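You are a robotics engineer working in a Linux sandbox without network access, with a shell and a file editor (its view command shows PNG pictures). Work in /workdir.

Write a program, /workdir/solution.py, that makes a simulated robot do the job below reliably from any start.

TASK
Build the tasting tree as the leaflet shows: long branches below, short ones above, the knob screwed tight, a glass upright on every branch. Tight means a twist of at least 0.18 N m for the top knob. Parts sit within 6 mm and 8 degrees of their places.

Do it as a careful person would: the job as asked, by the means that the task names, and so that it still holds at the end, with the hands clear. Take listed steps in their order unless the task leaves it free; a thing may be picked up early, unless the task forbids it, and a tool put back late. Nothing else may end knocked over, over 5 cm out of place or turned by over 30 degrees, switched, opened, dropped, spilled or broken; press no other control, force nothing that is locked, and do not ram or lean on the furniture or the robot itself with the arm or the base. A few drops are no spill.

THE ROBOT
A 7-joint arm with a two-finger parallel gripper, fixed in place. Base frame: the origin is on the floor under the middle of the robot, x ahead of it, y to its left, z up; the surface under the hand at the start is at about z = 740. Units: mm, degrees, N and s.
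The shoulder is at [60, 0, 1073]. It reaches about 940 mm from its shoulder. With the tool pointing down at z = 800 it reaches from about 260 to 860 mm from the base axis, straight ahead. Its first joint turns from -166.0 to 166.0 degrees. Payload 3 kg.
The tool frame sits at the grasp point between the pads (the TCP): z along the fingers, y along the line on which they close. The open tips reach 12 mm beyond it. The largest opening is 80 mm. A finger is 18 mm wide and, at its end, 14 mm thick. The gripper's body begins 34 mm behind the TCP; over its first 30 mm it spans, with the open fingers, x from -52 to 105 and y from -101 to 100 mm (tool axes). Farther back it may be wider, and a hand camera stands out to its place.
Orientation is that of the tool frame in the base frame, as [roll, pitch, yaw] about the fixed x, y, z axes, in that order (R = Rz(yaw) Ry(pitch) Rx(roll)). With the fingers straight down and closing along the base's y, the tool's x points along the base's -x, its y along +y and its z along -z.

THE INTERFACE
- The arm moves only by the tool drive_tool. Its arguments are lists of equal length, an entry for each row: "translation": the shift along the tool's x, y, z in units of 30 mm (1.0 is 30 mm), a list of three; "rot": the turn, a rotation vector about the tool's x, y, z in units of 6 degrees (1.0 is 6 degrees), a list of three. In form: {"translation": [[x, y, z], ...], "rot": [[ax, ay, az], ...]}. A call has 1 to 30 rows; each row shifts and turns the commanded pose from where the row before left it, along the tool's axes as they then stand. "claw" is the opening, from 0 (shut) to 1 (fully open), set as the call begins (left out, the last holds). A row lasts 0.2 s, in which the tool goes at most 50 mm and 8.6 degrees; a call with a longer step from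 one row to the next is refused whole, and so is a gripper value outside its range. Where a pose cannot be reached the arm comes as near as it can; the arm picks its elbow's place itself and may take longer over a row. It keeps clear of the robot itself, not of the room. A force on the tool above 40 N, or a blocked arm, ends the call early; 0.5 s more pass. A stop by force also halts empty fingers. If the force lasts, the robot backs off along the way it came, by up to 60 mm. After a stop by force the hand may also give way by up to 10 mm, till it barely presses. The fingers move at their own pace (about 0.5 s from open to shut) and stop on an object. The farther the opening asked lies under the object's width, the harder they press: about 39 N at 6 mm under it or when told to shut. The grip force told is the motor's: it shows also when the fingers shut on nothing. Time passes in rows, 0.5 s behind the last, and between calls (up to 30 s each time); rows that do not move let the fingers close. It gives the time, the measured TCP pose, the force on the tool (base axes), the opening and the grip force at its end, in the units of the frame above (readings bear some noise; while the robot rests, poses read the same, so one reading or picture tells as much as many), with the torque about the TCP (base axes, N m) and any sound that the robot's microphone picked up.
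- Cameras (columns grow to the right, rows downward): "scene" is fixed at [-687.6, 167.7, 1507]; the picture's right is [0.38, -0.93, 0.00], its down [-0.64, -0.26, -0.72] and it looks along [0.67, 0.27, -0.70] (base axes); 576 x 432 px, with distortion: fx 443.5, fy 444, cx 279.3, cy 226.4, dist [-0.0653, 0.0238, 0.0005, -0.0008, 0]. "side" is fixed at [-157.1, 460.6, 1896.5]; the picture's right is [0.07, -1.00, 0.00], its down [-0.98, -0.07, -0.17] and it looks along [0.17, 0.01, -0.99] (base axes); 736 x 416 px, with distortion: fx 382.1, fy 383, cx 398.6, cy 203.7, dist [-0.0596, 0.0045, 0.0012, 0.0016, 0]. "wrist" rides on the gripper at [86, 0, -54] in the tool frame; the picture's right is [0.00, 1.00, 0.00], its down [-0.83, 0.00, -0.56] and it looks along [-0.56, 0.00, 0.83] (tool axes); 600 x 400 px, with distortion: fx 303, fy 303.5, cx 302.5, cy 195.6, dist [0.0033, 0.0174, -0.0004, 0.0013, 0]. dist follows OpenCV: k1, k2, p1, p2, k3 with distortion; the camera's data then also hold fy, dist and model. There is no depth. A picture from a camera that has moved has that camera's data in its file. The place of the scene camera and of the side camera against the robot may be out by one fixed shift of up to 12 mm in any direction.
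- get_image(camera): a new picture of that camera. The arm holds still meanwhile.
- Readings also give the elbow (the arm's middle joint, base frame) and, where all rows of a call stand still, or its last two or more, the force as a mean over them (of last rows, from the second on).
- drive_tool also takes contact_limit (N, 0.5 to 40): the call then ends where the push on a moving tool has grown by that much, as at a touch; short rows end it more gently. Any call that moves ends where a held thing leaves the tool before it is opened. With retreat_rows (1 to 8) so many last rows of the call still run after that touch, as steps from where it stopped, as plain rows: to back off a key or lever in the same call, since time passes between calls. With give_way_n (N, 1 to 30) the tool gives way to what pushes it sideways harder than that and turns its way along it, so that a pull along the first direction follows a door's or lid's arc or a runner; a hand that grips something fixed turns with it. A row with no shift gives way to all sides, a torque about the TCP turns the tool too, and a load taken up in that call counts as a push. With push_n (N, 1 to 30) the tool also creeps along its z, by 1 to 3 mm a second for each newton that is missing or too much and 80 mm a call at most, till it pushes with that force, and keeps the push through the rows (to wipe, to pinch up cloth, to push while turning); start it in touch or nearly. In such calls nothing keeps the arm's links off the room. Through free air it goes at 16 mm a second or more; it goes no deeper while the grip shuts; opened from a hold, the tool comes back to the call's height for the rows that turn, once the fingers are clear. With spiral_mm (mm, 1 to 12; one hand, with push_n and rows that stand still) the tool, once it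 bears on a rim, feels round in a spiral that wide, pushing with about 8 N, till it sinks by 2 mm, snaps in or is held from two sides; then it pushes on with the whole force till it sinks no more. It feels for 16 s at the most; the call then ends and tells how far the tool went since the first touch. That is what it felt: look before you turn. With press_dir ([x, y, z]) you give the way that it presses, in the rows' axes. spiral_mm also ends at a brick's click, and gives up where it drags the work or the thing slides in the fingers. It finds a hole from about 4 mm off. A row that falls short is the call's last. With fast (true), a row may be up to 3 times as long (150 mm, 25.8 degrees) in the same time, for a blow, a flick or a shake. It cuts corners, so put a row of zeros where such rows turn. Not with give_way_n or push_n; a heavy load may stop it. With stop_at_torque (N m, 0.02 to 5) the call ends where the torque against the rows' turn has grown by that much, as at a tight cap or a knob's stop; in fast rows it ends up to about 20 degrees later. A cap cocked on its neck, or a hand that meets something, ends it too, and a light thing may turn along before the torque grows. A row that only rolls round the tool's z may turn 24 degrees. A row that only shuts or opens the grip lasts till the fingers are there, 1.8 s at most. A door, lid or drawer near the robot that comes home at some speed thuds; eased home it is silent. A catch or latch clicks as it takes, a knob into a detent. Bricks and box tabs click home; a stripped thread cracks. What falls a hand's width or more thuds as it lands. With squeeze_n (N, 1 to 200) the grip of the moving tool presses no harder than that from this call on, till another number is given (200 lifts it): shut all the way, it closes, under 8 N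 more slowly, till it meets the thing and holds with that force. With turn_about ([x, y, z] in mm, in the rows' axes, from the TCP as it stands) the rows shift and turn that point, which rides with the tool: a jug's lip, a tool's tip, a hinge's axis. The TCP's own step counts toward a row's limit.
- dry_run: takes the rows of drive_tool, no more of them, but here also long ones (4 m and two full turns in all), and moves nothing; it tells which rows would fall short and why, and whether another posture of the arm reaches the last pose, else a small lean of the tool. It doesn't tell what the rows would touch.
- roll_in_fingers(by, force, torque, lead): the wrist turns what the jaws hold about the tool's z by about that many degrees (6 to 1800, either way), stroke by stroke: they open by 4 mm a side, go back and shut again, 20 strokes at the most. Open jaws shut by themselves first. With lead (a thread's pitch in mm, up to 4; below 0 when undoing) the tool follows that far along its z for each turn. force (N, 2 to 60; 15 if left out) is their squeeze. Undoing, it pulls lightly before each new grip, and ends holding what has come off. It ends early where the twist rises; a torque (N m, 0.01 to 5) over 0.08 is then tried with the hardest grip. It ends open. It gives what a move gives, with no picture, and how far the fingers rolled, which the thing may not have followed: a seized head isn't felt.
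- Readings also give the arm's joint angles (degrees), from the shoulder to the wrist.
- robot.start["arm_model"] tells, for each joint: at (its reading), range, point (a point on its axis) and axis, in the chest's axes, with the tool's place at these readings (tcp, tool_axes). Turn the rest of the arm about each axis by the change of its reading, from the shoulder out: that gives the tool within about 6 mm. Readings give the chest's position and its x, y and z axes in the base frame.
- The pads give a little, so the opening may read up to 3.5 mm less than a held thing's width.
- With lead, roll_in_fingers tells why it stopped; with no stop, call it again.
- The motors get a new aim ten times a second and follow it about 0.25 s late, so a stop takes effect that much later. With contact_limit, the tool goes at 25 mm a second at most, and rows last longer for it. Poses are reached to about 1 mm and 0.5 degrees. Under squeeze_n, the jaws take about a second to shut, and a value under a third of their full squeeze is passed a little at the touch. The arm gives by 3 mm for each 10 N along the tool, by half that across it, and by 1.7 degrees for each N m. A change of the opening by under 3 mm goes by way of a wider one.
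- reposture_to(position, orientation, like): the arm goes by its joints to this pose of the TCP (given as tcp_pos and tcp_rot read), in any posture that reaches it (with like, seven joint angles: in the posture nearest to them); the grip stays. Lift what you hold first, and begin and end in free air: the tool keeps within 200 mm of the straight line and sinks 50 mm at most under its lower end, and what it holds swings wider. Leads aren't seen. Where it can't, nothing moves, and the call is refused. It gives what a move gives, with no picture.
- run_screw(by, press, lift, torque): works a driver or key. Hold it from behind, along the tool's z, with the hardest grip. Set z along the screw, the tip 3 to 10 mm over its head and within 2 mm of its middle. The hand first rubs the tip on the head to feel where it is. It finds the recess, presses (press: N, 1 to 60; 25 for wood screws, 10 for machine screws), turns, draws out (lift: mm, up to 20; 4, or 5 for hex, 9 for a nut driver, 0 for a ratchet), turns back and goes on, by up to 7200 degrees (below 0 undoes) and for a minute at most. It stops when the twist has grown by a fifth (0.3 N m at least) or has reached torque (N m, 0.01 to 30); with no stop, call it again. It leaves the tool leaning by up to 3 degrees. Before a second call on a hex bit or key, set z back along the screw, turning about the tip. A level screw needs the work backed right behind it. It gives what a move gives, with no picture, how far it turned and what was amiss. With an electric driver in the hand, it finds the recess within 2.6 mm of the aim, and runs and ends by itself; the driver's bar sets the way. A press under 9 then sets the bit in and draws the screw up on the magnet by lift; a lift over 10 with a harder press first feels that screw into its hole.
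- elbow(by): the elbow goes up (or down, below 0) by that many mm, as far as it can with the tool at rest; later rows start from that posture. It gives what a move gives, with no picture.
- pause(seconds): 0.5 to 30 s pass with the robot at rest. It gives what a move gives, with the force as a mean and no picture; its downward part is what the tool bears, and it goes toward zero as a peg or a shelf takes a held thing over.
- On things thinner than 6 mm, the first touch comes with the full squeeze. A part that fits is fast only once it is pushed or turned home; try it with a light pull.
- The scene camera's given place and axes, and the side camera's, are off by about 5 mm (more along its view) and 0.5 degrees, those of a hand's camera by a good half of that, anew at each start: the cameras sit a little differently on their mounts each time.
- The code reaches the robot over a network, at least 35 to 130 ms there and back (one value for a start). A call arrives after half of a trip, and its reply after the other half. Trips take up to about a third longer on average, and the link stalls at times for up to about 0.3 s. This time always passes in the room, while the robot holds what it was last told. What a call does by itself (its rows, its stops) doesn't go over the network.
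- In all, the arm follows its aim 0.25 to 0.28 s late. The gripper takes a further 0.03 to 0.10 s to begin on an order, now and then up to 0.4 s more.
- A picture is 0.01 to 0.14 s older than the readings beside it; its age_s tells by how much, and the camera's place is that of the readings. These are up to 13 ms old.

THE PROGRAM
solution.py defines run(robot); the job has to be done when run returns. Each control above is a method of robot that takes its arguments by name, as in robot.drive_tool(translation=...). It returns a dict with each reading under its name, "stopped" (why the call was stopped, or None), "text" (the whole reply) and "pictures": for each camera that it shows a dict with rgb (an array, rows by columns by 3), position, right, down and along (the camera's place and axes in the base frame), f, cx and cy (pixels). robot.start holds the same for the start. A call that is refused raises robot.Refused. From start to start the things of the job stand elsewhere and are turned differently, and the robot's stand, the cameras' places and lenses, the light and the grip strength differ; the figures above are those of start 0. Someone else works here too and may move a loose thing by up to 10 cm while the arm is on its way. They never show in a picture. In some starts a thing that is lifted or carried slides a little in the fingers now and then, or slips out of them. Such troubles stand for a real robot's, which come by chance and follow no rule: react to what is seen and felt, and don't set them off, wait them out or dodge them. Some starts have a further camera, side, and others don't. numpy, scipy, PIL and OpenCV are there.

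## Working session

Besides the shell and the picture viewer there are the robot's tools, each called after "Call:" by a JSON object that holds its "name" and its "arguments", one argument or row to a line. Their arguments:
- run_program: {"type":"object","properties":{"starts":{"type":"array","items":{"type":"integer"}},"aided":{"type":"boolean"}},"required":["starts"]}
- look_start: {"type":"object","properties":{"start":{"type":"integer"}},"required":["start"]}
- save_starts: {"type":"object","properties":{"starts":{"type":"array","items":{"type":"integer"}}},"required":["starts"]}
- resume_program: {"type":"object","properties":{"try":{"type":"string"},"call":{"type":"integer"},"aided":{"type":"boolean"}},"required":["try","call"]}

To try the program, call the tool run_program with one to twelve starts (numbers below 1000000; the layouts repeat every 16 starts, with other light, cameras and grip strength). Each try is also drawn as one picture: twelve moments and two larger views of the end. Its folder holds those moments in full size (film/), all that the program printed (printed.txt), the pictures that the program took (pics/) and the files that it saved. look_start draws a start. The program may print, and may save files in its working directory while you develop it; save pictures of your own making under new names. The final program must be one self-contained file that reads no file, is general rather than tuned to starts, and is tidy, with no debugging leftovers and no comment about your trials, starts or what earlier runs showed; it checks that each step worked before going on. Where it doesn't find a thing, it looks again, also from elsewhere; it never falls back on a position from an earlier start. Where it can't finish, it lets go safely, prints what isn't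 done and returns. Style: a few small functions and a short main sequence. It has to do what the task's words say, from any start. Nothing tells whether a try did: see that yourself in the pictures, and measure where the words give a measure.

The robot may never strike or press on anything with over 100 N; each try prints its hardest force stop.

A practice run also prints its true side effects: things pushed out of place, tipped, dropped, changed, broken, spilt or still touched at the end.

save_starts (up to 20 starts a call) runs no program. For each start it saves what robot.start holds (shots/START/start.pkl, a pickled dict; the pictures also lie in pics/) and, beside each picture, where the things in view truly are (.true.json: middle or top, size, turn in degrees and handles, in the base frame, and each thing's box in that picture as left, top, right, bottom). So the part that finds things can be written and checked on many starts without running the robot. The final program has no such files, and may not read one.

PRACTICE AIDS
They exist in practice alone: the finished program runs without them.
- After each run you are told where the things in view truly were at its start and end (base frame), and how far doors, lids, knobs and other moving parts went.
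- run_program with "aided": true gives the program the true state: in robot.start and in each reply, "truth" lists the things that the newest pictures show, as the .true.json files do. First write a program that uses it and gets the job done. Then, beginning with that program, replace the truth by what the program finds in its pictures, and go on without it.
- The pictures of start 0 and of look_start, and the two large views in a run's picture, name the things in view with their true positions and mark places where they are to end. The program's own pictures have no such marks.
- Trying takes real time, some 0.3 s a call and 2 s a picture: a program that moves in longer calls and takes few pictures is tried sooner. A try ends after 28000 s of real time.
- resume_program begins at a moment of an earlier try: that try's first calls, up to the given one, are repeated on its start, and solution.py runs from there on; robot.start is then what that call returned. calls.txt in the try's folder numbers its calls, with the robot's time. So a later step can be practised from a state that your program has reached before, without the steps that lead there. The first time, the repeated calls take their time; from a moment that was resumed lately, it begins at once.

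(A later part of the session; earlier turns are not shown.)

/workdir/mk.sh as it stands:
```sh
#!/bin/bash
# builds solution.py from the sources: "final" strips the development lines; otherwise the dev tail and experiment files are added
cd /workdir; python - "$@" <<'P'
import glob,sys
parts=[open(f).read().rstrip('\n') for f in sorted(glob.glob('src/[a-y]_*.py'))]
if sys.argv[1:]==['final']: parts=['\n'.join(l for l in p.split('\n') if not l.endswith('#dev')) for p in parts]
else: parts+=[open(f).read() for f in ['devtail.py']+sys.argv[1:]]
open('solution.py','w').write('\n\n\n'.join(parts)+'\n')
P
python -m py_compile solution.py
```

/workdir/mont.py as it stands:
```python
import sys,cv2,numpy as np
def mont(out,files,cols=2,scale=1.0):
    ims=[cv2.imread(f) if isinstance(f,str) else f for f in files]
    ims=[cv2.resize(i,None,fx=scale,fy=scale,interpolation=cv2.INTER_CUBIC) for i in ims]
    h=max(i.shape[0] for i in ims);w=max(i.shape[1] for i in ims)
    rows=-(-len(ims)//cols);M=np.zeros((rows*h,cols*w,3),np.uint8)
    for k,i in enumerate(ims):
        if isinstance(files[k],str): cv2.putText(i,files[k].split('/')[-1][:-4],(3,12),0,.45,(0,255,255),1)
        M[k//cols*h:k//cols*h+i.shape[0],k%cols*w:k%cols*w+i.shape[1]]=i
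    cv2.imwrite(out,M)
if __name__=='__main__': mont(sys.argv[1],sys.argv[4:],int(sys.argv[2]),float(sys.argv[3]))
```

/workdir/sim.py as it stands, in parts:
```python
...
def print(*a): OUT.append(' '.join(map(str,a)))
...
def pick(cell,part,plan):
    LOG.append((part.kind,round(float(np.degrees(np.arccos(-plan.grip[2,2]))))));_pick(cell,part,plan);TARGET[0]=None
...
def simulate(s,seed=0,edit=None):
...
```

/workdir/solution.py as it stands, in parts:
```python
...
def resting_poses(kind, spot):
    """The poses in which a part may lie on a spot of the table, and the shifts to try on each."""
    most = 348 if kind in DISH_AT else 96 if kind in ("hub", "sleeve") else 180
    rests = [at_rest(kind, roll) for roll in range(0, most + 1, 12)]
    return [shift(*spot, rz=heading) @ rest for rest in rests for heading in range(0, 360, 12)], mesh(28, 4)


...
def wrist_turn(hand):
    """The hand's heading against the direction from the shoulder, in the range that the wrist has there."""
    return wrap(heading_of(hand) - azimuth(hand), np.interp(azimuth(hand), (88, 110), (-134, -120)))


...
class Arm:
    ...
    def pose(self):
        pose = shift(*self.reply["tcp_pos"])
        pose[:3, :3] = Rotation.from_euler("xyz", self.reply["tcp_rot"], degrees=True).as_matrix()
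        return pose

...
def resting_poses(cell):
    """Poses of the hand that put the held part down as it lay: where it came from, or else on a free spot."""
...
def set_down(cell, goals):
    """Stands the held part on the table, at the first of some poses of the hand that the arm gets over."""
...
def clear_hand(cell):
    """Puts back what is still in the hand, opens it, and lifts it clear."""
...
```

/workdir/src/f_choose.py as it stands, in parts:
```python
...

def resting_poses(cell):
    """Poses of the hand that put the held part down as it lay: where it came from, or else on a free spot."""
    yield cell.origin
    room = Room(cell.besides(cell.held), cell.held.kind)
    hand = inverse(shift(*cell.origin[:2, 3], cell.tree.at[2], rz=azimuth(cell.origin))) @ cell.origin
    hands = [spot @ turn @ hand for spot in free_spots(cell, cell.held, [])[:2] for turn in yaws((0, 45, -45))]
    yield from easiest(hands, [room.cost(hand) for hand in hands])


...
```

Call:
{"name": "resume_program", "arguments": {
  "try": "052_start840103",
  "call": 315
}}

```text
start 840103: the program ran to its end; ended at 802 s after 6 calls; force stops 0; side effects: tr short is still touched; picture: runs/054_start840103/film.png
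truly, at the start (base frame, mm): tree foot middle [256.0, 616.0, 827.0], turned -103.0 degrees; trunk sleeve middle [87.0, 495.0, 775.0], turned 23.0 degrees; upper hub middle [111.0, 420.0, 752.0], turned 103.0 degrees; long branch middle [-127.0, 416.0, 755.0], turned -73.0 degrees; tasting glass middle [374.0, 460.0, 774.0], turned -171.0 degrees; long branch middle [-120.0, 550.0, 755.0], turned -9.0 degrees; tasting glass middle [394.0, 568.0, 774.0], turned -13.0 degrees; long branch middle [-233.0, 725.0, 755.0], turned -174.0 degrees; tasting glass middle [628.0, 521.0, 774.0], turned 30.0 degrees; long branch middle [-196.0, 631.0, 755.0], turned -171.0 degrees; tasting glass middle [514.0, 727.0, 774.0], turned 98.0 degrees; short branch middle [6.0, 361.0, 755.0], turned 37.0 degrees; tasting glass middle [479.0, 367.0, 774.0], turned -124.0 degrees; short branch middle [-9.0, 452.0, 755.0], turned 177.0 degrees; tasting glass middle [510.0, 540.0, 774.0], turned -154.0 degrees; short branch middle [80.0, 605.0, 755.0], turned -112.0 degrees
truly, at the end (base frame, mm): tree foot middle [256.0, 616.0, 827.0], turned -103.0 degrees; upper hub middle [256.0, 616.0, 891.0], turned 122.0 degrees; long branch middle [328.0, 599.0, 805.0], turned -13.0 degrees; tasting glass middle [374.0, 460.0, 774.0], turned -171.0 degrees; long branch middle [273.0, 688.0, 805.0], turned 77.0 degrees; tasting glass middle [579.0, 419.0, 774.0], turned -34.0 degrees; long branch middle [185.0, 633.0, 805.0], turned 167.0 degrees; tasting glass middle [628.0, 521.0, 774.0], turned 30.0 degrees; long branch middle [240.0, 545.0, 805.0], turned -103.0 degrees; tasting glass middle [514.0, 727.0, 774.0], turned 98.0 degrees; short branch middle [307.0, 468.0, 1048.0], turned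 -60.0 degrees; tasting glass middle [479.0, 367.0, 774.0], turned -124.0 degrees; short branch middle [306.0, 647.0, 899.0], turned 32.0 degrees; tasting glass middle [510.0, 540.0, 774.0], turned -154.0 degrees; short branch middle [287.0, 566.0, 899.0], turned -58.0 degrees; tasting glass middle [503.0, 625.0, 774.0], turned -17.0 degrees
start [-85.2, 311.4, 789.2] [-179.9, 9.9, 52.3] [105.4, 10.1, 10.5, 160.5, 27.4, 15.6, -143.3] None 7.4
  fell short 57 57 [105.5, 3.7, 9.9, 161.8, 24.2, 20.6, -140.0]
True
end [298.9, 480.6, 1059.3] [-179.9, 0.0, -59.6] [70.1, -1.2, -6.5, 121.8, -0.2, 59.3, -56.7] None 7.4
```

```bash
cd /workdir; cat > t30.py <<'E'
import sys,builtins
src=open('/workdir/sim.py').read().split("if __name__")[0]
exec(src)
class Done(Exception): pass
def mount(cell,part,place,plan):
    pick(cell,part,plan)
    L=list(resting_poses(cell)); builtins.print(part.kind,[(np.round(p[:3,3]).tolist(),round(wrist_turn(p))) for p in L])
    set_down(cell,L[1:]); builtins.print(cell.held, np.round(cell.arm.pose[:3,3]))
    cell.loose.append(part); pick(cell,part,plan); cell.arm.holds_something=lambda:True; clear_hand(cell); builtins.print(cell.held, np.round(cell.arm.pose[:3,3]), cell.unreached)
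    raise Done
try: simulate(7)
except Done: pass
E
timeout 100 python t30.py & timeout 100 python sim.py "[7]" "[0]"; wait; cp -r src src_old13; ./mk.sh final; awk 'length>120' solution.py; grep -n "#dev\|devlog\|trace(\|tell(\|open(" solution.py; wc -l solution.py
```

```text
long branch [([-189.0, 631.0, 764.0], -103), ([-100.0, 660.0, 764.0], -58), ([-40.0, 640.0, 764.0], -58), ([-100.0, 660.0, 764.0], -103), ([-40.0, 640.0, 764.0], 212), ([-40.0, 640.0, 764.0], -103), ([-100.0, 660.0, 764.0], 212)]
None [-107.  653.  815.]
None [-199.  630.  954.] []
7 0  ok 19 foot r 647 parks 1 ['  way left 0.0', '  way left 0.0', '  way left 0.0'] t 672 cpu 22 {'hand': (2.6, 14, ['release']), 'crook': (-0.0, 8, ['pick']), 'spare': (8.3, 15, ['pick']), 'mast': (-2.0, 1, ['look_at_tree']), 'wrist': (2.3, 11, ['pick']), 'held': (21.7, 8, ['pick'])} g l10 l l10 l s h k s20 s30 s s g20 g20 g20 g g40 g g g 
2006 solution.py
```

Call:
{"name": "run_program", "arguments": {
  "starts": [840103,160007,176008,192010,208012,224013,256014,272015,288000,304009,320011]
}}

```text
start 840103: the program crashed; ended at 1096 s after 446 calls; force stops 0; side effects: none; picture: runs/055_start840103/film.png
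truly, at the start (base frame, mm): tree foot middle [256.0, 616.0, 827.0], turned -103.0 degrees; trunk sleeve middle [87.0, 495.0, 775.0], turned 23.0 degrees; upper hub middle [111.0, 420.0, 752.0], turned 103.0 degrees; long branch middle [-127.0, 416.0, 755.0], turned -73.0 degrees; tasting glass middle [374.0, 460.0, 774.0], turned -171.0 degrees; long branch middle [-120.0, 550.0, 755.0], turned -9.0 degrees; tasting glass middle [394.0, 568.0, 774.0], turned -13.0 degrees; long branch middle [-233.0, 725.0, 755.0], turned -174.0 degrees; tasting glass middle [628.0, 521.0, 774.0], turned 30.0 degrees; long branch middle [-196.0, 631.0, 755.0], turned -171.0 degrees; tasting glass middle [514.0, 727.0, 774.0], turned 98.0 degrees; short branch middle [6.0, 361.0, 755.0], turned 37.0 degrees; tasting glass middle [479.0, 367.0, 774.0], turned -124.0 degrees; short branch middle [-9.0, 452.0, 755.0], turned 177.0 degrees; tasting glass middle [510.0, 540.0, 774.0], turned -154.0 degrees; short branch middle [80.0, 605.0, 755.0], turned -112.0 degrees
truly, at the end (base frame, mm): tree foot middle [256.0, 616.0, 827.0], turned -103.0 degrees; trunk sleeve middle [256.0, 616.0, 844.0], turned 9.0 degrees; upper hub middle [256.0, 616.0, 891.0], turned 122.0 degrees; long branch middle [328.0, 600.0, 804.0], turned -13.0 degrees; tasting glass middle [361.0, 593.0, 826.0], turned -110.0 degrees; long branch middle [273.0, 688.0, 804.0], turned 77.0 degrees; tasting glass middle [215.0, 681.0, 921.0], turned 5.0 degrees; long branch middle [185.0, 633.0, 804.0], turned 167.0 degrees; tasting glass middle [322.0, 656.0, 921.0], turned 32.0 degrees; long branch middle [240.0, 545.0, 804.0], turned -103.0 degrees; tasting glass middle [296.0, 551.0, 921.0], turned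 160.0 degrees; short branch middle [226.0, 666.0, 899.0], turned 122.0 degrees; tasting glass middle [281.0, 720.0, 826.0], turned 42.0 degrees; short branch middle [307.0, 647.0, 899.0], turned 32.0 degrees; tasting glass middle [153.0, 640.0, 826.0], turned -107.0 degrees; short branch middle [287.0, 566.0, 899.0], turned -58.0 degrees
Moving a glass to a free spot.
Setback: the glass did not come up.
Traceback (most recent call last):
  File "solution.py", line 2000, in run
    build(cell)
    ~~~~~^^^^^^
  File "solution.py", line 1970, in build
    cell.survey()
    ~~~~~~~~~~~^^
  File "solution.py", line 1319, in survey
    self.search_fallen(seen + close)
    ~~~~~~~~~~~~~~~~~~^^^^^^^^^^^^^^
  File "solution.py", line 1301, in search_fallen
    self.examine(spot)
    ~~~~~~~~~~~~^^^^^^
  File "solution.py", line 1288, in examine
    part = find_fallen(sorted(kinds), spot, self.tree.at[2], views, others)
  File "solution.py", line 718, in find_fallen
    guesses += [guess for kind in kinds for guess in fallen_guesses(kind, *trials(kind, place), views, others)
                                                                           ~~~~~~^^^^^^^^^^^^^
TypeError: resting_poses() takes 1 positional argument but 2 were given

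start 160007: the program ran to its end; ended at 995 s after 421 calls; force stops 0; side effects: none; picture: runs/055_start160007/film.png
truly, at the start (base frame, mm): tree foot middle [256.0, 616.0, 827.0], turned -103.0 degrees; trunk sleeve middle [87.0, 495.0, 775.0], turned 23.0 degrees; upper hub middle [110.0, 420.0, 752.0], turned 103.0 degrees; long branch middle [-127.0, 416.0, 755.0], turned -73.0 degrees; tasting glass middle [374.0, 460.0, 774.0], turned -171.0 degrees; long branch middle [-120.0, 550.0, 755.0], turned -9.0 degrees; tasting glass middle [394.0, 568.0, 774.0], turned -13.0 degrees; long branch middle [-234.0, 725.0, 755.0], turned -174.0 degrees; tasting glass middle [628.0, 522.0, 774.0], turned 30.0 degrees; long branch middle [-196.0, 631.0, 755.0], turned -171.0 degrees; tasting glass middle [514.0, 727.0, 774.0], turned 98.0 degrees; short branch middle [6.0, 361.0, 755.0], turned 37.0 degrees; tasting glass middle [479.0, 367.0, 774.0], turned -124.0 degrees; short branch middle [-9.0, 452.0, 755.0], turned 177.0 degrees; tasting glass middle [509.0, 540.0, 774.0], turned -154.0 degrees; short branch middle [79.0, 605.0, 755.0], turned -112.0 degrees
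truly, at the end (base frame, mm): tree foot middle [256.0, 616.0, 827.0], turned -103.0 degrees; trunk sleeve middle [256.0, 617.0, 844.0], turned 11.0 degrees; upper hub middle [256.0, 616.0, 891.0], turned 122.0 degrees; long branch middle [328.0, 600.0, 804.0], turned -13.0 degrees; tasting glass middle [361.0, 593.0, 826.0], turned -109.0 degrees; long branch middle [272.0, 688.0, 804.0], turned 77.0 degrees; tasting glass middle [299.0, 550.0, 921.0], turned 5.0 degrees; long branch middle [185.0, 633.0, 804.0], turned 167.0 degrees; tasting glass middle [191.0, 574.0, 921.0], turned 62.0 degrees; long branch middle [239.0, 545.0, 804.0], turned -103.0 degrees; tasting glass middle [216.0, 680.0, 921.0], turned 160.0 degrees; short branch middle [225.0, 666.0, 899.0], turned 122.0 degrees; tasting glass middle [280.0, 720.0, 826.0], turned 42.0 degrees; short branch middle [306.0, 648.0, 899.0], turned 32.0 degrees; tasting glass middle [152.0, 640.0, 826.0], turned -106.0 degrees; short branch middle [288.0, 566.0, 899.0], turned -58.0 degrees
Moving a glass to a free spot.
The tree is built, with the knob tight and a glass on every branch.

start 176008: the program ran to its end; ended at 1182 s after 482 calls; force stops 0; side effects: none; picture: runs/055_start176008/film.png
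truly, at the start (base frame, mm): tree foot middle [150.0, 553.0, 827.0], turned 0.0 degrees; trunk sleeve middle [309.0, 364.0, 775.0], turned 170.0 degrees; upper hub middle [151.0, 707.0, 752.0], turned -63.0 degrees; long branch middle [-128.0, 362.0, 755.0], turned 19.0 degrees; tasting glass middle [162.0, 425.0, 774.0], turned 154.0 degrees; long branch middle [-256.0, 493.0, 755.0], turned -160.0 degrees; tasting glass middle [293.0, 602.0, 774.0], turned 143.0 degrees; long branch middle [-215.0, 741.0, 755.0], turned -173.0 degrees; tasting glass middle [397.0, 716.0, 774.0], turned -68.0 degrees; long branch middle [-295.0, 630.0, 755.0], turned 75.0 degrees; tasting glass middle [314.0, 450.0, 774.0], turned -114.0 degrees; short branch middle [66.0, 391.0, 755.0], turned 118.0 degrees; tasting glass middle [476.0, 370.0, 774.0], turned 100.0 degrees; short branch middle [57.0, 693.0, 755.0], turned -105.0 degrees; tasting glass middle [468.0, 508.0, 774.0], turned -45.0 degrees; short branch middle [-115.0, 497.0, 755.0], turned -70.0 degrees
truly, at the end (base frame, mm): tree foot middle [150.0, 553.0, 827.0], turned 0.0 degrees; trunk sleeve middle [150.0, 553.0, 844.0], turned -158.0 degrees; upper hub middle [150.0, 553.0, 891.0], turned -45.0 degrees; long branch middle [77.0, 553.0, 804.0], turned 180.0 degrees; tasting glass middle [96.0, 499.0, 921.0], turned 169.0 degrees; long branch middle [150.0, 480.0, 804.0], turned -90.0 degrees; tasting glass middle [44.0, 553.0, 826.0], turned -82.0 degrees; long branch middle [224.0, 553.0, 804.0], turned 0.0 degrees; tasting glass middle [151.0, 448.0, 826.0], turned -98.0 degrees; long branch middle [150.0, 626.0, 804.0], turned 90.0 degrees; tasting glass middle [256.0, 554.0, 826.0], turned -54.0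 degrees; short branch middle [192.0, 594.0, 899.0], turned 45.0 degrees; tasting glass middle [96.0, 607.0, 921.0], turned 145.0 degrees; short branch middle [109.0, 595.0, 899.0], turned 135.0 degrees; tasting glass middle [150.0, 660.0, 826.0], turned 121.0 degrees; short branch middle [108.0, 511.0, 899.0], turned -135.0 degrees
Moving a short branch to a free spot.
Moving a short branch to a free spot.
Moving a hub to a free spot.
Moving a glass to a free spot.
Moving a short branch to a free spot.
The tree is built, with the knob tight and a glass on every branch.

start 192010: the program ran to its end; ended at 1187 s after 506 calls; force stops 0; side effects: none; picture: runs/055_start192010/film.png
truly, at the start (base frame, mm): tree foot middle [196.0, 616.0, 827.0], turned -3.0 degrees; trunk sleeve middle [-49.0, 514.0, 775.0], turned -11.0 degrees; upper hub middle [236.0, 475.0, 752.0], turned -86.0 degrees; long branch middle [-246.0, 519.0, 755.0], turned 99.0 degrees; tasting glass middle [496.0, 534.0, 774.0], turned 29.0 degrees; long branch middle [-131.0, 541.0, 755.0], turned 84.0 degrees; tasting glass middle [322.0, 704.0, 774.0], turned 71.0 degrees; long branch middle [22.0, 773.0, 755.0], turned 89.0 degrees; tasting glass middle [628.0, 455.0, 774.0], turned -12.0 degrees; long branch middle [-248.0, 705.0, 755.0], turned 114.0 degrees; tasting glass middle [362.0, 578.0, 774.0], turned 59.0 degrees; short branch middle [-105.0, 431.0, 755.0], turned 179.0 degrees; tasting glass middle [512.0, 644.0, 774.0], turned 157.0 degrees; short branch middle [25.0, 520.0, 755.0], turned 50.0 degrees; tasting glass middle [399.0, 777.0, 774.0], turned 78.0 degrees; short branch middle [38.0, 632.0, 755.0], turned -144.0 degrees
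truly, at the end (base frame, mm): tree foot middle [196.0, 616.0, 827.0], turned -3.0 degrees; trunk sleeve middle [196.0, 616.0, 844.0], turned -26.0 degrees; upper hub middle [196.0, 616.0, 891.0], turned -138.0 degrees; long branch middle [123.0, 619.0, 804.0], turned 177.0 degrees; tasting glass middle [249.0, 560.0, 921.0], turned 41.0 degrees; long branch middle [200.0, 689.0, 804.0], turned 87.0 degrees; tasting glass middle [304.0, 612.0, 826.0], turned 68.0 degrees; long branch middle [193.0, 543.0, 804.0], turned -93.0 degrees; tasting glass middle [139.0, 564.0, 921.0], turned 0.0 degrees; long branch middle [270.0, 613.0, 804.0], turned -3.0 degrees; tasting glass middle [91.0, 621.0, 826.0], turned -141.0 degrees; short branch middle [240.0, 656.0, 899.0], turned 42.0 degrees; tasting glass middle [254.0, 667.0, 921.0], turned 170.0 degrees; short branch middle [236.0, 572.0, 899.0], turned -48.0 degrees; tasting glass middle [146.0, 673.0, 921.0], turned -59.0 degrees; short branch middle [153.0, 576.0, 899.0], turned -138.0 degrees
Moving a short branch to a free spot.
Moving a knob to a free spot.
Moving a hub to a free spot.
Moving a sleeve to a free spot.
Moving a long branch to a free spot.
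The tree is built, with the knob tight and a glass on every branch.

start 208012: the program ran to its end; ended at 1097 s after 445 calls; force stops 0; side effects: none; picture: runs/055_start208012/film.png
truly, at the start (base frame, mm): tree foot middle [50.0, 553.0, 827.0], turned 0.0 degrees; trunk sleeve middle [-164.0, 316.0, 775.0], turned -145.0 degrees; upper hub middle [93.0, 684.0, 752.0], turned 74.0 degrees; long branch middle [-342.0, 413.0, 755.0], turned -82.0 degrees; tasting glass middle [46.0, 350.0, 774.0], turned -38.0 degrees; long branch middle [-334.0, 686.0, 755.0], turned -175.0 degrees; tasting glass middle [500.0, 446.0, 774.0], turned 172.0 degrees; long branch middle [-30.0, 434.0, 755.0], turned 179.0 degrees; tasting glass middle [285.0, 370.0, 774.0], turned -163.0 degrees; long branch middle [-317.0, 568.0, 755.0], turned -166.0 degrees; tasting glass middle [487.0, 355.0, 774.0], turned 136.0 degrees; short branch middle [-90.0, 653.0, 755.0], turned -81.0 degrees; tasting glass middle [361.0, 618.0, 774.0], turned 118.0 degrees; short branch middle [-245.0, 472.0, 755.0], turned -171.0 degrees; tasting glass middle [346.0, 531.0, 774.0], turned -137.0 degrees; short branch middle [-112.0, 543.0, 755.0], turned -171.0 degrees
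truly, at the end (base frame, mm): tree foot middle [50.0, 553.0, 827.0], turned 0.0 degrees; trunk sleeve middle [51.0, 553.0, 844.0], turned -129.0 degrees; upper hub middle [50.0, 553.0, 891.0], turned 135.0 degrees; long branch middle [-23.0, 553.0, 804.0], turned 180.0 degrees; tasting glass middle [-56.0, 553.0, 826.0], turned -69.0 degrees; long branch middle [50.0, 626.0, 804.0], turned 90.0 degrees; tasting glass middle [105.0, 608.0, 921.0], turned -143.0 degrees; long branch middle [123.0, 553.0, 804.0], turned 0.0 degrees; tasting glass middle [106.0, 499.0, 921.0], turned -132.0 degrees; long branch middle [50.0, 480.0, 804.0], turned -90.0 degrees; tasting glass middle [-4.0, 499.0, 921.0], turned -149.0 degrees; short branch middle [92.0, 511.0, 899.0], turned -45.0 degrees; tasting glass middle [-4.0, 607.0, 921.0], turned 149.0 degrees; short branch middle [9.0, 511.0, 899.0], turned -135.0 degrees; tasting glass middle [50.0, 660.0, 826.0], turned 28.0 degrees; short branch middle [9.0, 595.0, 899.0], turned 135.0 degrees
Moving a short branch to a free spot.
Moving a hub to a free spot.
The tree is built, with the knob tight and a glass on every branch.

start 224013: the program ran to its end; ended at 1035 s after 426 calls; force stops 0; side effects: none; picture: runs/055_start224013/film.png
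truly, at the start (base frame, mm): tree foot middle [243.0, 600.0, 827.0], turned -94.0 degrees; trunk sleeve middle [372.0, 561.0, 775.0], turned 111.0 degrees; upper hub middle [262.0, 438.0, 752.0], turned 116.0 degrees; long branch middle [-168.0, 435.0, 755.0], turned -170.0 degrees; tasting glass middle [381.0, 493.0, 774.0], turned -158.0 degrees; long branch middle [-90.0, 519.0, 755.0], turned -176.0 degrees; tasting glass middle [647.0, 633.0, 774.0], turned -118.0 degrees; long branch middle [-119.0, 622.0, 755.0], turned 98.0 degrees; tasting glass middle [634.0, 465.0, 774.0], turned -128.0 degrees; long branch middle [-45.0, 774.0, 755.0], turned -173.0 degrees; tasting glass middle [484.0, 396.0, 774.0], turned 125.0 degrees; short branch middle [-23.0, 409.0, 755.0], turned -109.0 degrees; tasting glass middle [439.0, 581.0, 774.0], turned -3.0 degrees; short branch middle [95.0, 438.0, 755.0], turned 85.0 degrees; tasting glass middle [775.0, 514.0, 774.0], turned -21.0 degrees; short branch middle [71.0, 558.0, 755.0], turned -174.0 degrees
truly, at the end (base frame, mm): tree foot middle [244.0, 600.0, 827.0], turned -94.0 degrees; trunk sleeve middle [244.0, 600.0, 844.0], turned -179.0 degrees; upper hub middle [244.0, 599.0, 891.0], turned -49.0 degrees; long branch middle [248.0, 673.0, 804.0], turned 86.0 degrees; tasting glass middle [136.0, 607.0, 826.0], turned 95.0 degrees; long branch middle [239.0, 526.0, 804.0], turned -94.0 degrees; tasting glass middle [295.0, 541.0, 921.0], turned -47.0 degrees; long branch middle [170.0, 604.0, 804.0], turned 176.0 degrees; tasting glass middle [186.0, 548.0, 921.0], turned -86.0 degrees; long branch middle [317.0, 595.0, 804.0], turned -4.0 degrees; tasting glass middle [194.0, 656.0, 921.0], turned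 167.0 degrees; short branch middle [205.0, 644.0, 899.0], turned 131.0 degrees; tasting glass middle [237.0, 493.0, 826.0], turned -53.0 degrees; short branch middle [288.0, 638.0, 899.0], turned 41.0 degrees; tasting glass middle [301.0, 649.0, 921.0], turned 96.0 degrees; short branch middle [199.0, 560.0, 899.0], turned -139.0 degrees
Moving a sleeve to a free spot.
The tree is built, with the knob tight and a glass on every branch.

start 256014: the program ran to its end; ended at 1088 s after 470 calls; force stops 0; side effects: none; picture: runs/055_start256014/film.png
truly, at the start (base frame, mm): tree foot middle [139.0, 527.0, 827.0], turned -18.0 degrees; trunk sleeve middle [121.0, 348.0, 775.0], turned -62.0 degrees; upper hub middle [57.0, 377.0, 752.0], turned -83.0 degrees; long branch middle [-163.0, 339.0, 755.0], turned -162.0 degrees; tasting glass middle [274.0, 681.0, 774.0], turned -63.0 degrees; long branch middle [-151.0, 457.0, 755.0], turned -109.0 degrees; tasting glass middle [662.0, 360.0, 774.0], turned 0.0 degrees; long branch middle [-89.0, 722.0, 755.0], turned -24.0 degrees; tasting glass middle [426.0, 543.0, 774.0], turned 128.0 degrees; long branch middle [-209.0, 608.0, 755.0], turned 166.0 degrees; tasting glass middle [457.0, 406.0, 774.0], turned 30.0 degrees; short branch middle [-40.0, 365.0, 755.0], turned 12.0 degrees; tasting glass middle [244.0, 376.0, 774.0], turned -134.0 degrees; short branch middle [-39.0, 454.0, 755.0], turned 165.0 degrees; tasting glass middle [546.0, 488.0, 774.0], turned 179.0 degrees; short branch middle [-14.0, 601.0, 755.0], turned 98.0 degrees
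truly, at the end (base frame, mm): tree foot middle [139.0, 527.0, 827.0], turned -18.0 degrees; trunk sleeve middle [139.0, 526.0, 844.0], turned -87.0 degrees; upper hub middle [140.0, 527.0, 891.0], turned -153.0 degrees; long branch middle [70.0, 550.0, 804.0], turned 162.0 degrees; tasting glass middle [39.0, 558.0, 826.0], turned -36.0 degrees; long branch middle [209.0, 504.0, 804.0], turned -18.0 degrees; tasting glass middle [208.0, 560.0, 921.0], turned 57.0 degrees; long branch middle [162.0, 596.0, 804.0], turned 72.0 degrees; tasting glass middle [106.0, 427.0, 826.0], turned 95.0 degrees; long branch middle [117.0, 457.0, 804.0], turned -108.0 degrees; tasting glass middle [106.0, 594.0, 921.0], turned 72.0 degrees; short branch middle [87.0, 500.0, 899.0], turned -153.0 degrees; tasting glass middle [242.0, 493.0, 826.0], turned -123.0 degrees; short branch middle [114.0, 579.0, 899.0], turned 117.0 degrees; tasting glass middle [175.0, 458.0, 921.0], turned -155.0 degrees; short branch middle [192.0, 553.0, 899.0], turned 27.0 degrees
Moving a knob to a free spot.
Moving a long branch to a free spot.
Moving a short branch to a free spot.
The tree is built, with the knob tight and a glass on every branch.

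start 272015: the program ran to its end; ended at 1104 s after 478 calls; force stops 0; side effects: none; picture: runs/055_start272015/film.png
truly, at the start (base frame, mm): tree foot middle [267.0, 609.0, 827.0], turned 161.0 degrees; trunk sleeve middle [112.0, 523.0, 775.0], turned -6.0 degrees; upper hub middle [230.0, 459.0, 752.0], turned 99.0 degrees; long branch middle [-33.0, 540.0, 755.0], turned -163.0 degrees; tasting glass middle [416.0, 535.0, 774.0], turned 48.0 degrees; long branch middle [-236.0, 495.0, 755.0], turned 47.0 degrees; tasting glass middle [616.0, 553.0, 774.0], turned 32.0 degrees; long branch middle [-216.0, 607.0, 755.0], turned 178.0 degrees; tasting glass middle [463.0, 654.0, 774.0], turned -33.0 degrees; long branch middle [-276.0, 690.0, 755.0], turned -4.0 degrees; tasting glass middle [85.0, 738.0, 774.0], turned -172.0 degrees; short branch middle [122.0, 453.0, 755.0], turned -161.0 degrees; tasting glass middle [610.0, 666.0, 774.0], turned 55.0 degrees; short branch middle [-53.0, 441.0, 755.0], turned -36.0 degrees; tasting glass middle [513.0, 546.0, 774.0], turned -20.0 degrees; short branch middle [-41.0, 771.0, 755.0], turned 64.0 degrees
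truly, at the end (base frame, mm): tree foot middle [267.0, 609.0, 827.0], turned 161.0 degrees; trunk sleeve middle [266.0, 609.0, 844.0], turned -24.0 degrees; upper hub middle [267.0, 609.0, 891.0], turned 116.0 degrees; long branch middle [336.0, 584.0, 804.0], turned -19.0 degrees; tasting glass middle [367.0, 574.0, 826.0], turned 74.0 degrees; long branch middle [291.0, 678.0, 804.0], turned 71.0 degrees; tasting glass middle [198.0, 575.0, 921.0], turned 73.0 degrees; long branch middle [243.0, 539.0, 804.0], turned -109.0 degrees; tasting glass middle [231.0, 508.0, 826.0], turned -127.0 degrees; long branch middle [198.0, 633.0, 804.0], turned 161.0 degrees; tasting glass middle [166.0, 642.0, 826.0], turned -175.0 degrees; short branch middle [292.0, 556.0, 899.0], turned -64.0 degrees; tasting glass middle [234.0, 679.0, 921.0], turned 143.0 degrees; short branch middle [214.0, 583.0, 899.0], turned -154.0 degrees; tasting glass middle [302.0, 708.0, 826.0], turned 126.0 degrees; short branch middle [320.0, 634.0, 899.0], turned 26.0 degrees
Moving a hub to a free spot.
Setback: the hub is not where it was.
Moving a hub to a free spot.
Moving a glass to a free spot.
Moving a glass to a free spot.
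The tree is built, with the knob tight and a glass on every branch.

start 288000: the program ran to its end; ended at 1173 s after 499 calls; force stops 0; side effects: none; picture: runs/055_start288000/film.png
truly, at the start (base frame, mm): tree foot middle [25.0, 573.0, 827.0], turned -9.0 degrees; trunk sleeve middle [222.0, 544.0, 775.0], turned -141.0 degrees; upper hub middle [28.0, 370.0, 752.0], turned 48.0 degrees; long branch middle [-280.0, 357.0, 755.0], turned 168.0 degrees; tasting glass middle [429.0, 475.0, 774.0], turned 180.0 degrees; long branch middle [-292.0, 569.0, 755.0], turned -83.0 degrees; tasting glass middle [555.0, 566.0, 774.0], turned 154.0 degrees; long branch middle [-276.0, 724.0, 755.0], turned -81.0 degrees; tasting glass middle [344.0, 373.0, 774.0], turned -39.0 degrees; long branch middle [-403.0, 580.0, 755.0], turned -53.0 degrees; tasting glass middle [220.0, 620.0, 774.0], turned 71.0 degrees; short branch middle [-164.0, 416.0, 755.0], turned 65.0 degrees; tasting glass middle [247.0, 411.0, 774.0], turned 111.0 degrees; short branch middle [-61.0, 400.0, 755.0], turned 95.0 degrees; tasting glass middle [155.0, 401.0, 774.0], turned -8.0 degrees; short branch middle [-134.0, 529.0, 755.0], turned -163.0 degrees
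truly, at the end (base frame, mm): tree foot middle [25.0, 573.0, 827.0], turned -9.0 degrees; trunk sleeve middle [25.0, 573.0, 844.0], turned -136.0 degrees; upper hub middle [25.0, 573.0, 891.0], turned 36.0 degrees; long branch middle [37.0, 645.0, 804.0], turned 81.0 degrees; tasting glass middle [-36.0, 527.0, 921.0], turned -130.0 degrees; long branch middle [98.0, 562.0, 804.0], turned -9.0 degrees; tasting glass middle [90.0, 618.0, 921.0], turned -155.0 degrees; long branch middle [14.0, 500.0, 804.0], turned -99.0 degrees; tasting glass middle [-18.0, 635.0, 921.0], turned -3.0 degrees; long branch middle [-47.0, 585.0, 804.0], turned 171.0 degrees; tasting glass middle [132.0, 556.0, 826.0], turned 122.0 degrees; short branch middle [-9.0, 620.0, 899.0], turned 126.0 degrees; tasting glass middle [-78.0, 590.0, 826.0], turned 163.0 degrees; short branch middle [-23.0, 538.0, 899.0], turned -144.0 degrees; tasting glass middle [43.0, 678.0, 826.0], turned 104.0 degrees; short branch middle [60.0, 525.0, 899.0], turned -54.0 degrees
Moving a knob to a free spot.
Setback: the long branch is not between the fingers.
Setback: the short branch is not between the fingers.
Moving a short branch to a free spot.
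The tree is built, with the knob tight and a glass on every branch.

start 304009: the program ran to its end; ended at 1369 s after 559 calls; force stops 0; side effects: none; picture: runs/055_start304009/film.png
truly, at the start (base frame, mm): tree foot middle [241.0, 567.0, 827.0], turned 72.0 degrees; trunk sleeve middle [83.0, 346.0, 775.0], turned -79.0 degrees; upper hub middle [62.0, 615.0, 752.0], turned 78.0 degrees; long branch middle [-230.0, 314.0, 755.0], turned 26.0 degrees; tasting glass middle [442.0, 371.0, 774.0], turned 0.0 degrees; long branch middle [-118.0, 401.0, 755.0], turned 84.0 degrees; tasting glass middle [376.0, 290.0, 774.0], turned 138.0 degrees; long branch middle [-247.0, 471.0, 755.0], turned 29.0 degrees; tasting glass middle [518.0, 379.0, 774.0], turned -10.0 degrees; long branch middle [-199.0, 594.0, 755.0], turned -82.0 degrees; tasting glass middle [615.0, 589.0, 774.0], turned 105.0 degrees; short branch middle [238.0, 360.0, 755.0], turned -49.0 degrees; tasting glass middle [484.0, 632.0, 774.0], turned -8.0 degrees; short branch middle [-16.0, 332.0, 755.0], turned 115.0 degrees; tasting glass middle [421.0, 489.0, 774.0], turned -66.0 degrees; short branch middle [-71.0, 712.0, 755.0], turned 8.0 degrees
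truly, at the end (base frame, mm): tree foot middle [241.0, 567.0, 827.0], turned 72.0 degrees; trunk sleeve middle [241.0, 568.0, 844.0], turned -84.0 degrees; upper hub middle [241.0, 567.0, 891.0], turned 117.0 degrees; long branch middle [218.0, 497.0, 804.0], turned -108.0 degrees; tasting glass middle [274.0, 669.0, 826.0], turned -153.0 degrees; long branch middle [171.0, 590.0, 804.0], turned 162.0 degrees; tasting glass middle [206.0, 635.0, 921.0], turned -179.0 degrees; long branch middle [264.0, 637.0, 804.0], turned 72.0 degrees; tasting glass middle [173.0, 533.0, 921.0], turned 47.0 degrees; long branch middle [311.0, 544.0, 804.0], turned -18.0 degrees; tasting glass middle [309.0, 602.0, 921.0], turned 116.0 degrees; short branch middle [268.0, 515.0, 899.0], turned -63.0 degrees; tasting glass middle [342.0, 535.0, 826.0], turned 34.0 degrees; short branch middle [189.0, 541.0, 899.0], turned -153.0 degrees; tasting glass middle [141.0, 600.0, 826.0], turned 65.0 degrees; short branch middle [215.0, 620.0, 899.0], turned 117.0 degrees
Moving a long branch to a free spot.
Setback: a move was stopped: stopped in row 8: the held thing left the tool; the commanded pose is now the measured one.
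Setback: a move was stopped: stopped in row 8: the held thing left the tool; the commanded pose is now the measured one.
Setback: a move was stopped: stopped in row 11: the held thing left the tool; the commanded pose is now the measured one.
Setback: the long branch is not where it was.
Moving a short branch to a free spot.
The tree is built, with the knob tight and a glass on every branch.

start 320011: the program ran to its end; ended at 1009 s after 428 calls; force stops 0; side effects: none; picture: runs/055_start320011/film.png
truly, at the start (base frame, mm): tree foot middle [481.0, 320.0, 827.0], turned -45.0 degrees; trunk sleeve middle [595.0, 191.0, 775.0], turned 175.0 degrees; upper hub middle [408.0, 187.0, 752.0], turned -29.0 degrees; long branch middle [60.0, 506.0, 755.0], turned -38.0 degrees; tasting glass middle [330.0, 233.0, 774.0], turned -176.0 degrees; long branch middle [129.0, 566.0, 755.0], turned 115.0 degrees; tasting glass middle [734.0, 133.0, 774.0], turned -64.0 degrees; long branch middle [272.0, 579.0, 755.0], turned 140.0 degrees; tasting glass middle [858.0, -110.0, 774.0], turned 159.0 degrees; long branch middle [312.0, 716.0, 755.0], turned -140.0 degrees; tasting glass middle [875.0, 96.0, 774.0], turned -159.0 degrees; short branch middle [271.0, 310.0, 755.0], turned 130.0 degrees; tasting glass middle [562.0, 7.0, 774.0], turned -70.0 degrees; short branch middle [299.0, 447.0, 755.0], turned 134.0 degrees; tasting glass middle [771.0, -78.0, 774.0], turned -130.0 degrees; short branch middle [395.0, 459.0, 755.0], turned 147.0 degrees
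truly, at the end (base frame, mm): tree foot middle [481.0, 320.0, 827.0], turned -45.0 degrees; trunk sleeve middle [482.0, 321.0, 844.0], turned 175.0 degrees; upper hub middle [481.0, 320.0, 891.0], turned -90.0 degrees; long branch middle [429.0, 372.0, 804.0], turned 135.0 degrees; tasting glass middle [407.0, 395.0, 826.0], turned 169.0 degrees; long branch middle [429.0, 268.0, 804.0], turned -135.0 degrees; tasting glass middle [556.0, 395.0, 826.0], turned -78.0 degrees; long branch middle [532.0, 268.0, 804.0], turned -45.0 degrees; tasting glass middle [404.0, 319.0, 921.0], turned -81.0 degrees; long branch middle [533.0, 372.0, 804.0], turned 45.0 degrees; tasting glass middle [480.0, 244.0, 921.0], turned -115.0 degrees; short branch middle [540.0, 320.0, 899.0], turned 0.0 degrees; tasting glass middle [404.0, 246.0, 826.0], turned -70.0 degrees; short branch middle [422.0, 321.0, 899.0], turned 180.0 degrees; tasting glass middle [558.0, 320.0, 921.0], turned -70.0 degrees; short branch middle [481.0, 261.0, 899.0], turned -90.0 degrees
Moving a hub to a free spot.
The tree is built, with the knob tight and a glass on every branch.
```

```bash
cd /workdir; sed -i 's/def resting_poses(cell)/def ways_to_put_down(cell)/' src/f_choose.py; sed -i 's/resting_poses(cell)/ways_to_put_down(cell)/' src/h_main.py; ./mk.sh final; cat > lint.py <<'E'
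import ast,collections,builtins,symtable
s=open('solution.py').read();t=ast.parse(s);names=[]
for n in t.body:
    if isinstance(n,(ast.FunctionDef,ast.ClassDef)): names.append(n.name)
    elif isinstance(n,ast.Assign): names+=[x.id for tg in n.targets for x in ast.walk(tg) if isinstance(x,ast.Name)]
    elif isinstance(n,(ast.Import,ast.ImportFrom)): names+=[a.asname or a.name for a in n.names]
    if isinstance(n,ast.ClassDef):
        m=[x.name for x in n.body if isinstance(x,ast.FunctionDef)]
        at={x.attr for x in ast.walk(n) if isinstance(x,ast.Attribute) and isinstance(x.ctx,ast.Store) and getattr(x.value,'id','')=='self'}
        d=[k for k,c in collections.Counter(m).items() if c>1 or k in at]
        if d: print('class',n.name,d)
print('dups',[k for k,c in collections.Counter(names).items() if c>1])
def walk(tb):
    for x in tb.get_symbols():
        if x.is_global() and x.is_referenced() and x.get_name() not in names and not hasattr(builtins,x.get_name()): print('undefined',tb.get_name(),x.get_name())
    for c in tb.get_children(): walk(c)
walk(symtable.symtable(s,'s','exec'))
used=collections.Counter(x.id for x in ast.walk(t) if isinstance(x,ast.Name) and isinstance(x.ctx,ast.Load))
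print('unused',[n for n in names if not used[n]])
F={n.name:n for n in t.body if isinstance(n,ast.FunctionDef)}
for c in ast.walk(t):
    if isinstance(c,ast.Call) and isinstance(c.func,ast.Name) and c.func.id in F and not any(isinstance(a,ast.Starred) for a in c.args):
        a=F[c.func.id].args;n=len(c.args)+len(c.keywords)
        if not a.vararg and not len(a.args)-len(a.defaults)<=n<=len(a.args): print('arity',c.func.id,c.lineno)
E
python lint.py; grep -n "resting_poses\|ways_to_put_down" solution.py; tail -75 runs/055_start840103/calls.txt | head -24 | tr '\n' ';'; ls runs/055_start840103/pics/*wrist.png | tail -32 | tr '\n' ' '; python mont.py v/b055.png 6 0.5 $(ls runs/055_start840103/pics/*wrist.png | tail -30)
```

```text
dups []
undefined top kind
undefined top point
undefined top heading
undefined top lean
undefined top by
undefined top grip
undefined top z
undefined top turn
undefined top side
undefined top self
unused ['run']
668:def resting_poses(kind, spot):
717:    for trials, place in ((resting_poses, np.r_[spot[:2], level]), (leaning_poses, spot)):
1470:def ways_to_put_down(cell):
1940:        set_down(cell, ways_to_put_down(cell))
372 939.1 s get_image;373 942.4 s drive_tool;374 944.4 s drive_tool;375 945.8 s drive_tool;376 952.2 s drive_tool;377 952.3 s get_image;378 954.7 s drive_tool;379 958.6 s drive_tool;380 958.7 s get_image;381 960.2 s drive_tool;382 961.4 s drive_tool;383 962.6 s drive_tool;384 965.4 s drive_tool;385 967.0 s drive_tool;386 969.9 s drive_tool;387 970.0 s get_image;388 970.9 s dry_run;389 971.0 s dry_run;390 976.0 s drive_tool;391 976.1 s get_image;392 979.6 s drive_tool;393 981.9 s drive_tool;394 983.3 s drive_tool;395 989.3 s drive_tool;runs/055_start840103/pics/375_wrist.png runs/055_start840103/pics/379_wrist.png runs/055_start840103/pics/387_wrist.png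 runs/055_start840103/pics/401_wrist.png runs/055_start840103/pics/406_wrist.png runs/055_start840103/pics/409_wrist.png runs/055_start840103/pics/415_wrist.png runs/055_start840103/pics/420_wrist.png runs/055_start840103/pics/425_wrist.png runs/055_start840103/pics/428_wrist.png runs/055_start840103/pics/435_wrist.png runs/055_start840103/pics/439_wrist.png runs/055_start840103/pics/445_wrist.png runs/055_start840103/pics/448_wrist.png runs/055_start840103/pics/453_wrist.png runs/055_start840103/pics/457_wrist.png runs/055_start840103/pics/464_wrist.png runs/055_start840103/pics/466_wrist.png runs/055_start840103/pics/468_wrist.png runs/055_start840103/pics/470_wrist.png runs/055_start840103/pics/472_wrist.png runs/055_start840103/pics/475_wrist.png runs/055_start840103/pics/477_wrist.png runs/055_start840103/pics/479_wrist.png runs/055_start840103/pics/481_wrist.png runs/055_start840103/pics/483_wrist.png runs/055_start840103/pics/485_wrist.png runs/055_start840103/pics/487_wrist.png runs/055_start840103/pics/490_wrist.png runs/055_start840103/pics/492_wrist.png runs/055_start840103/pics/494_wrist.png runs/055_start840103/pics/496_wrist.png 
```

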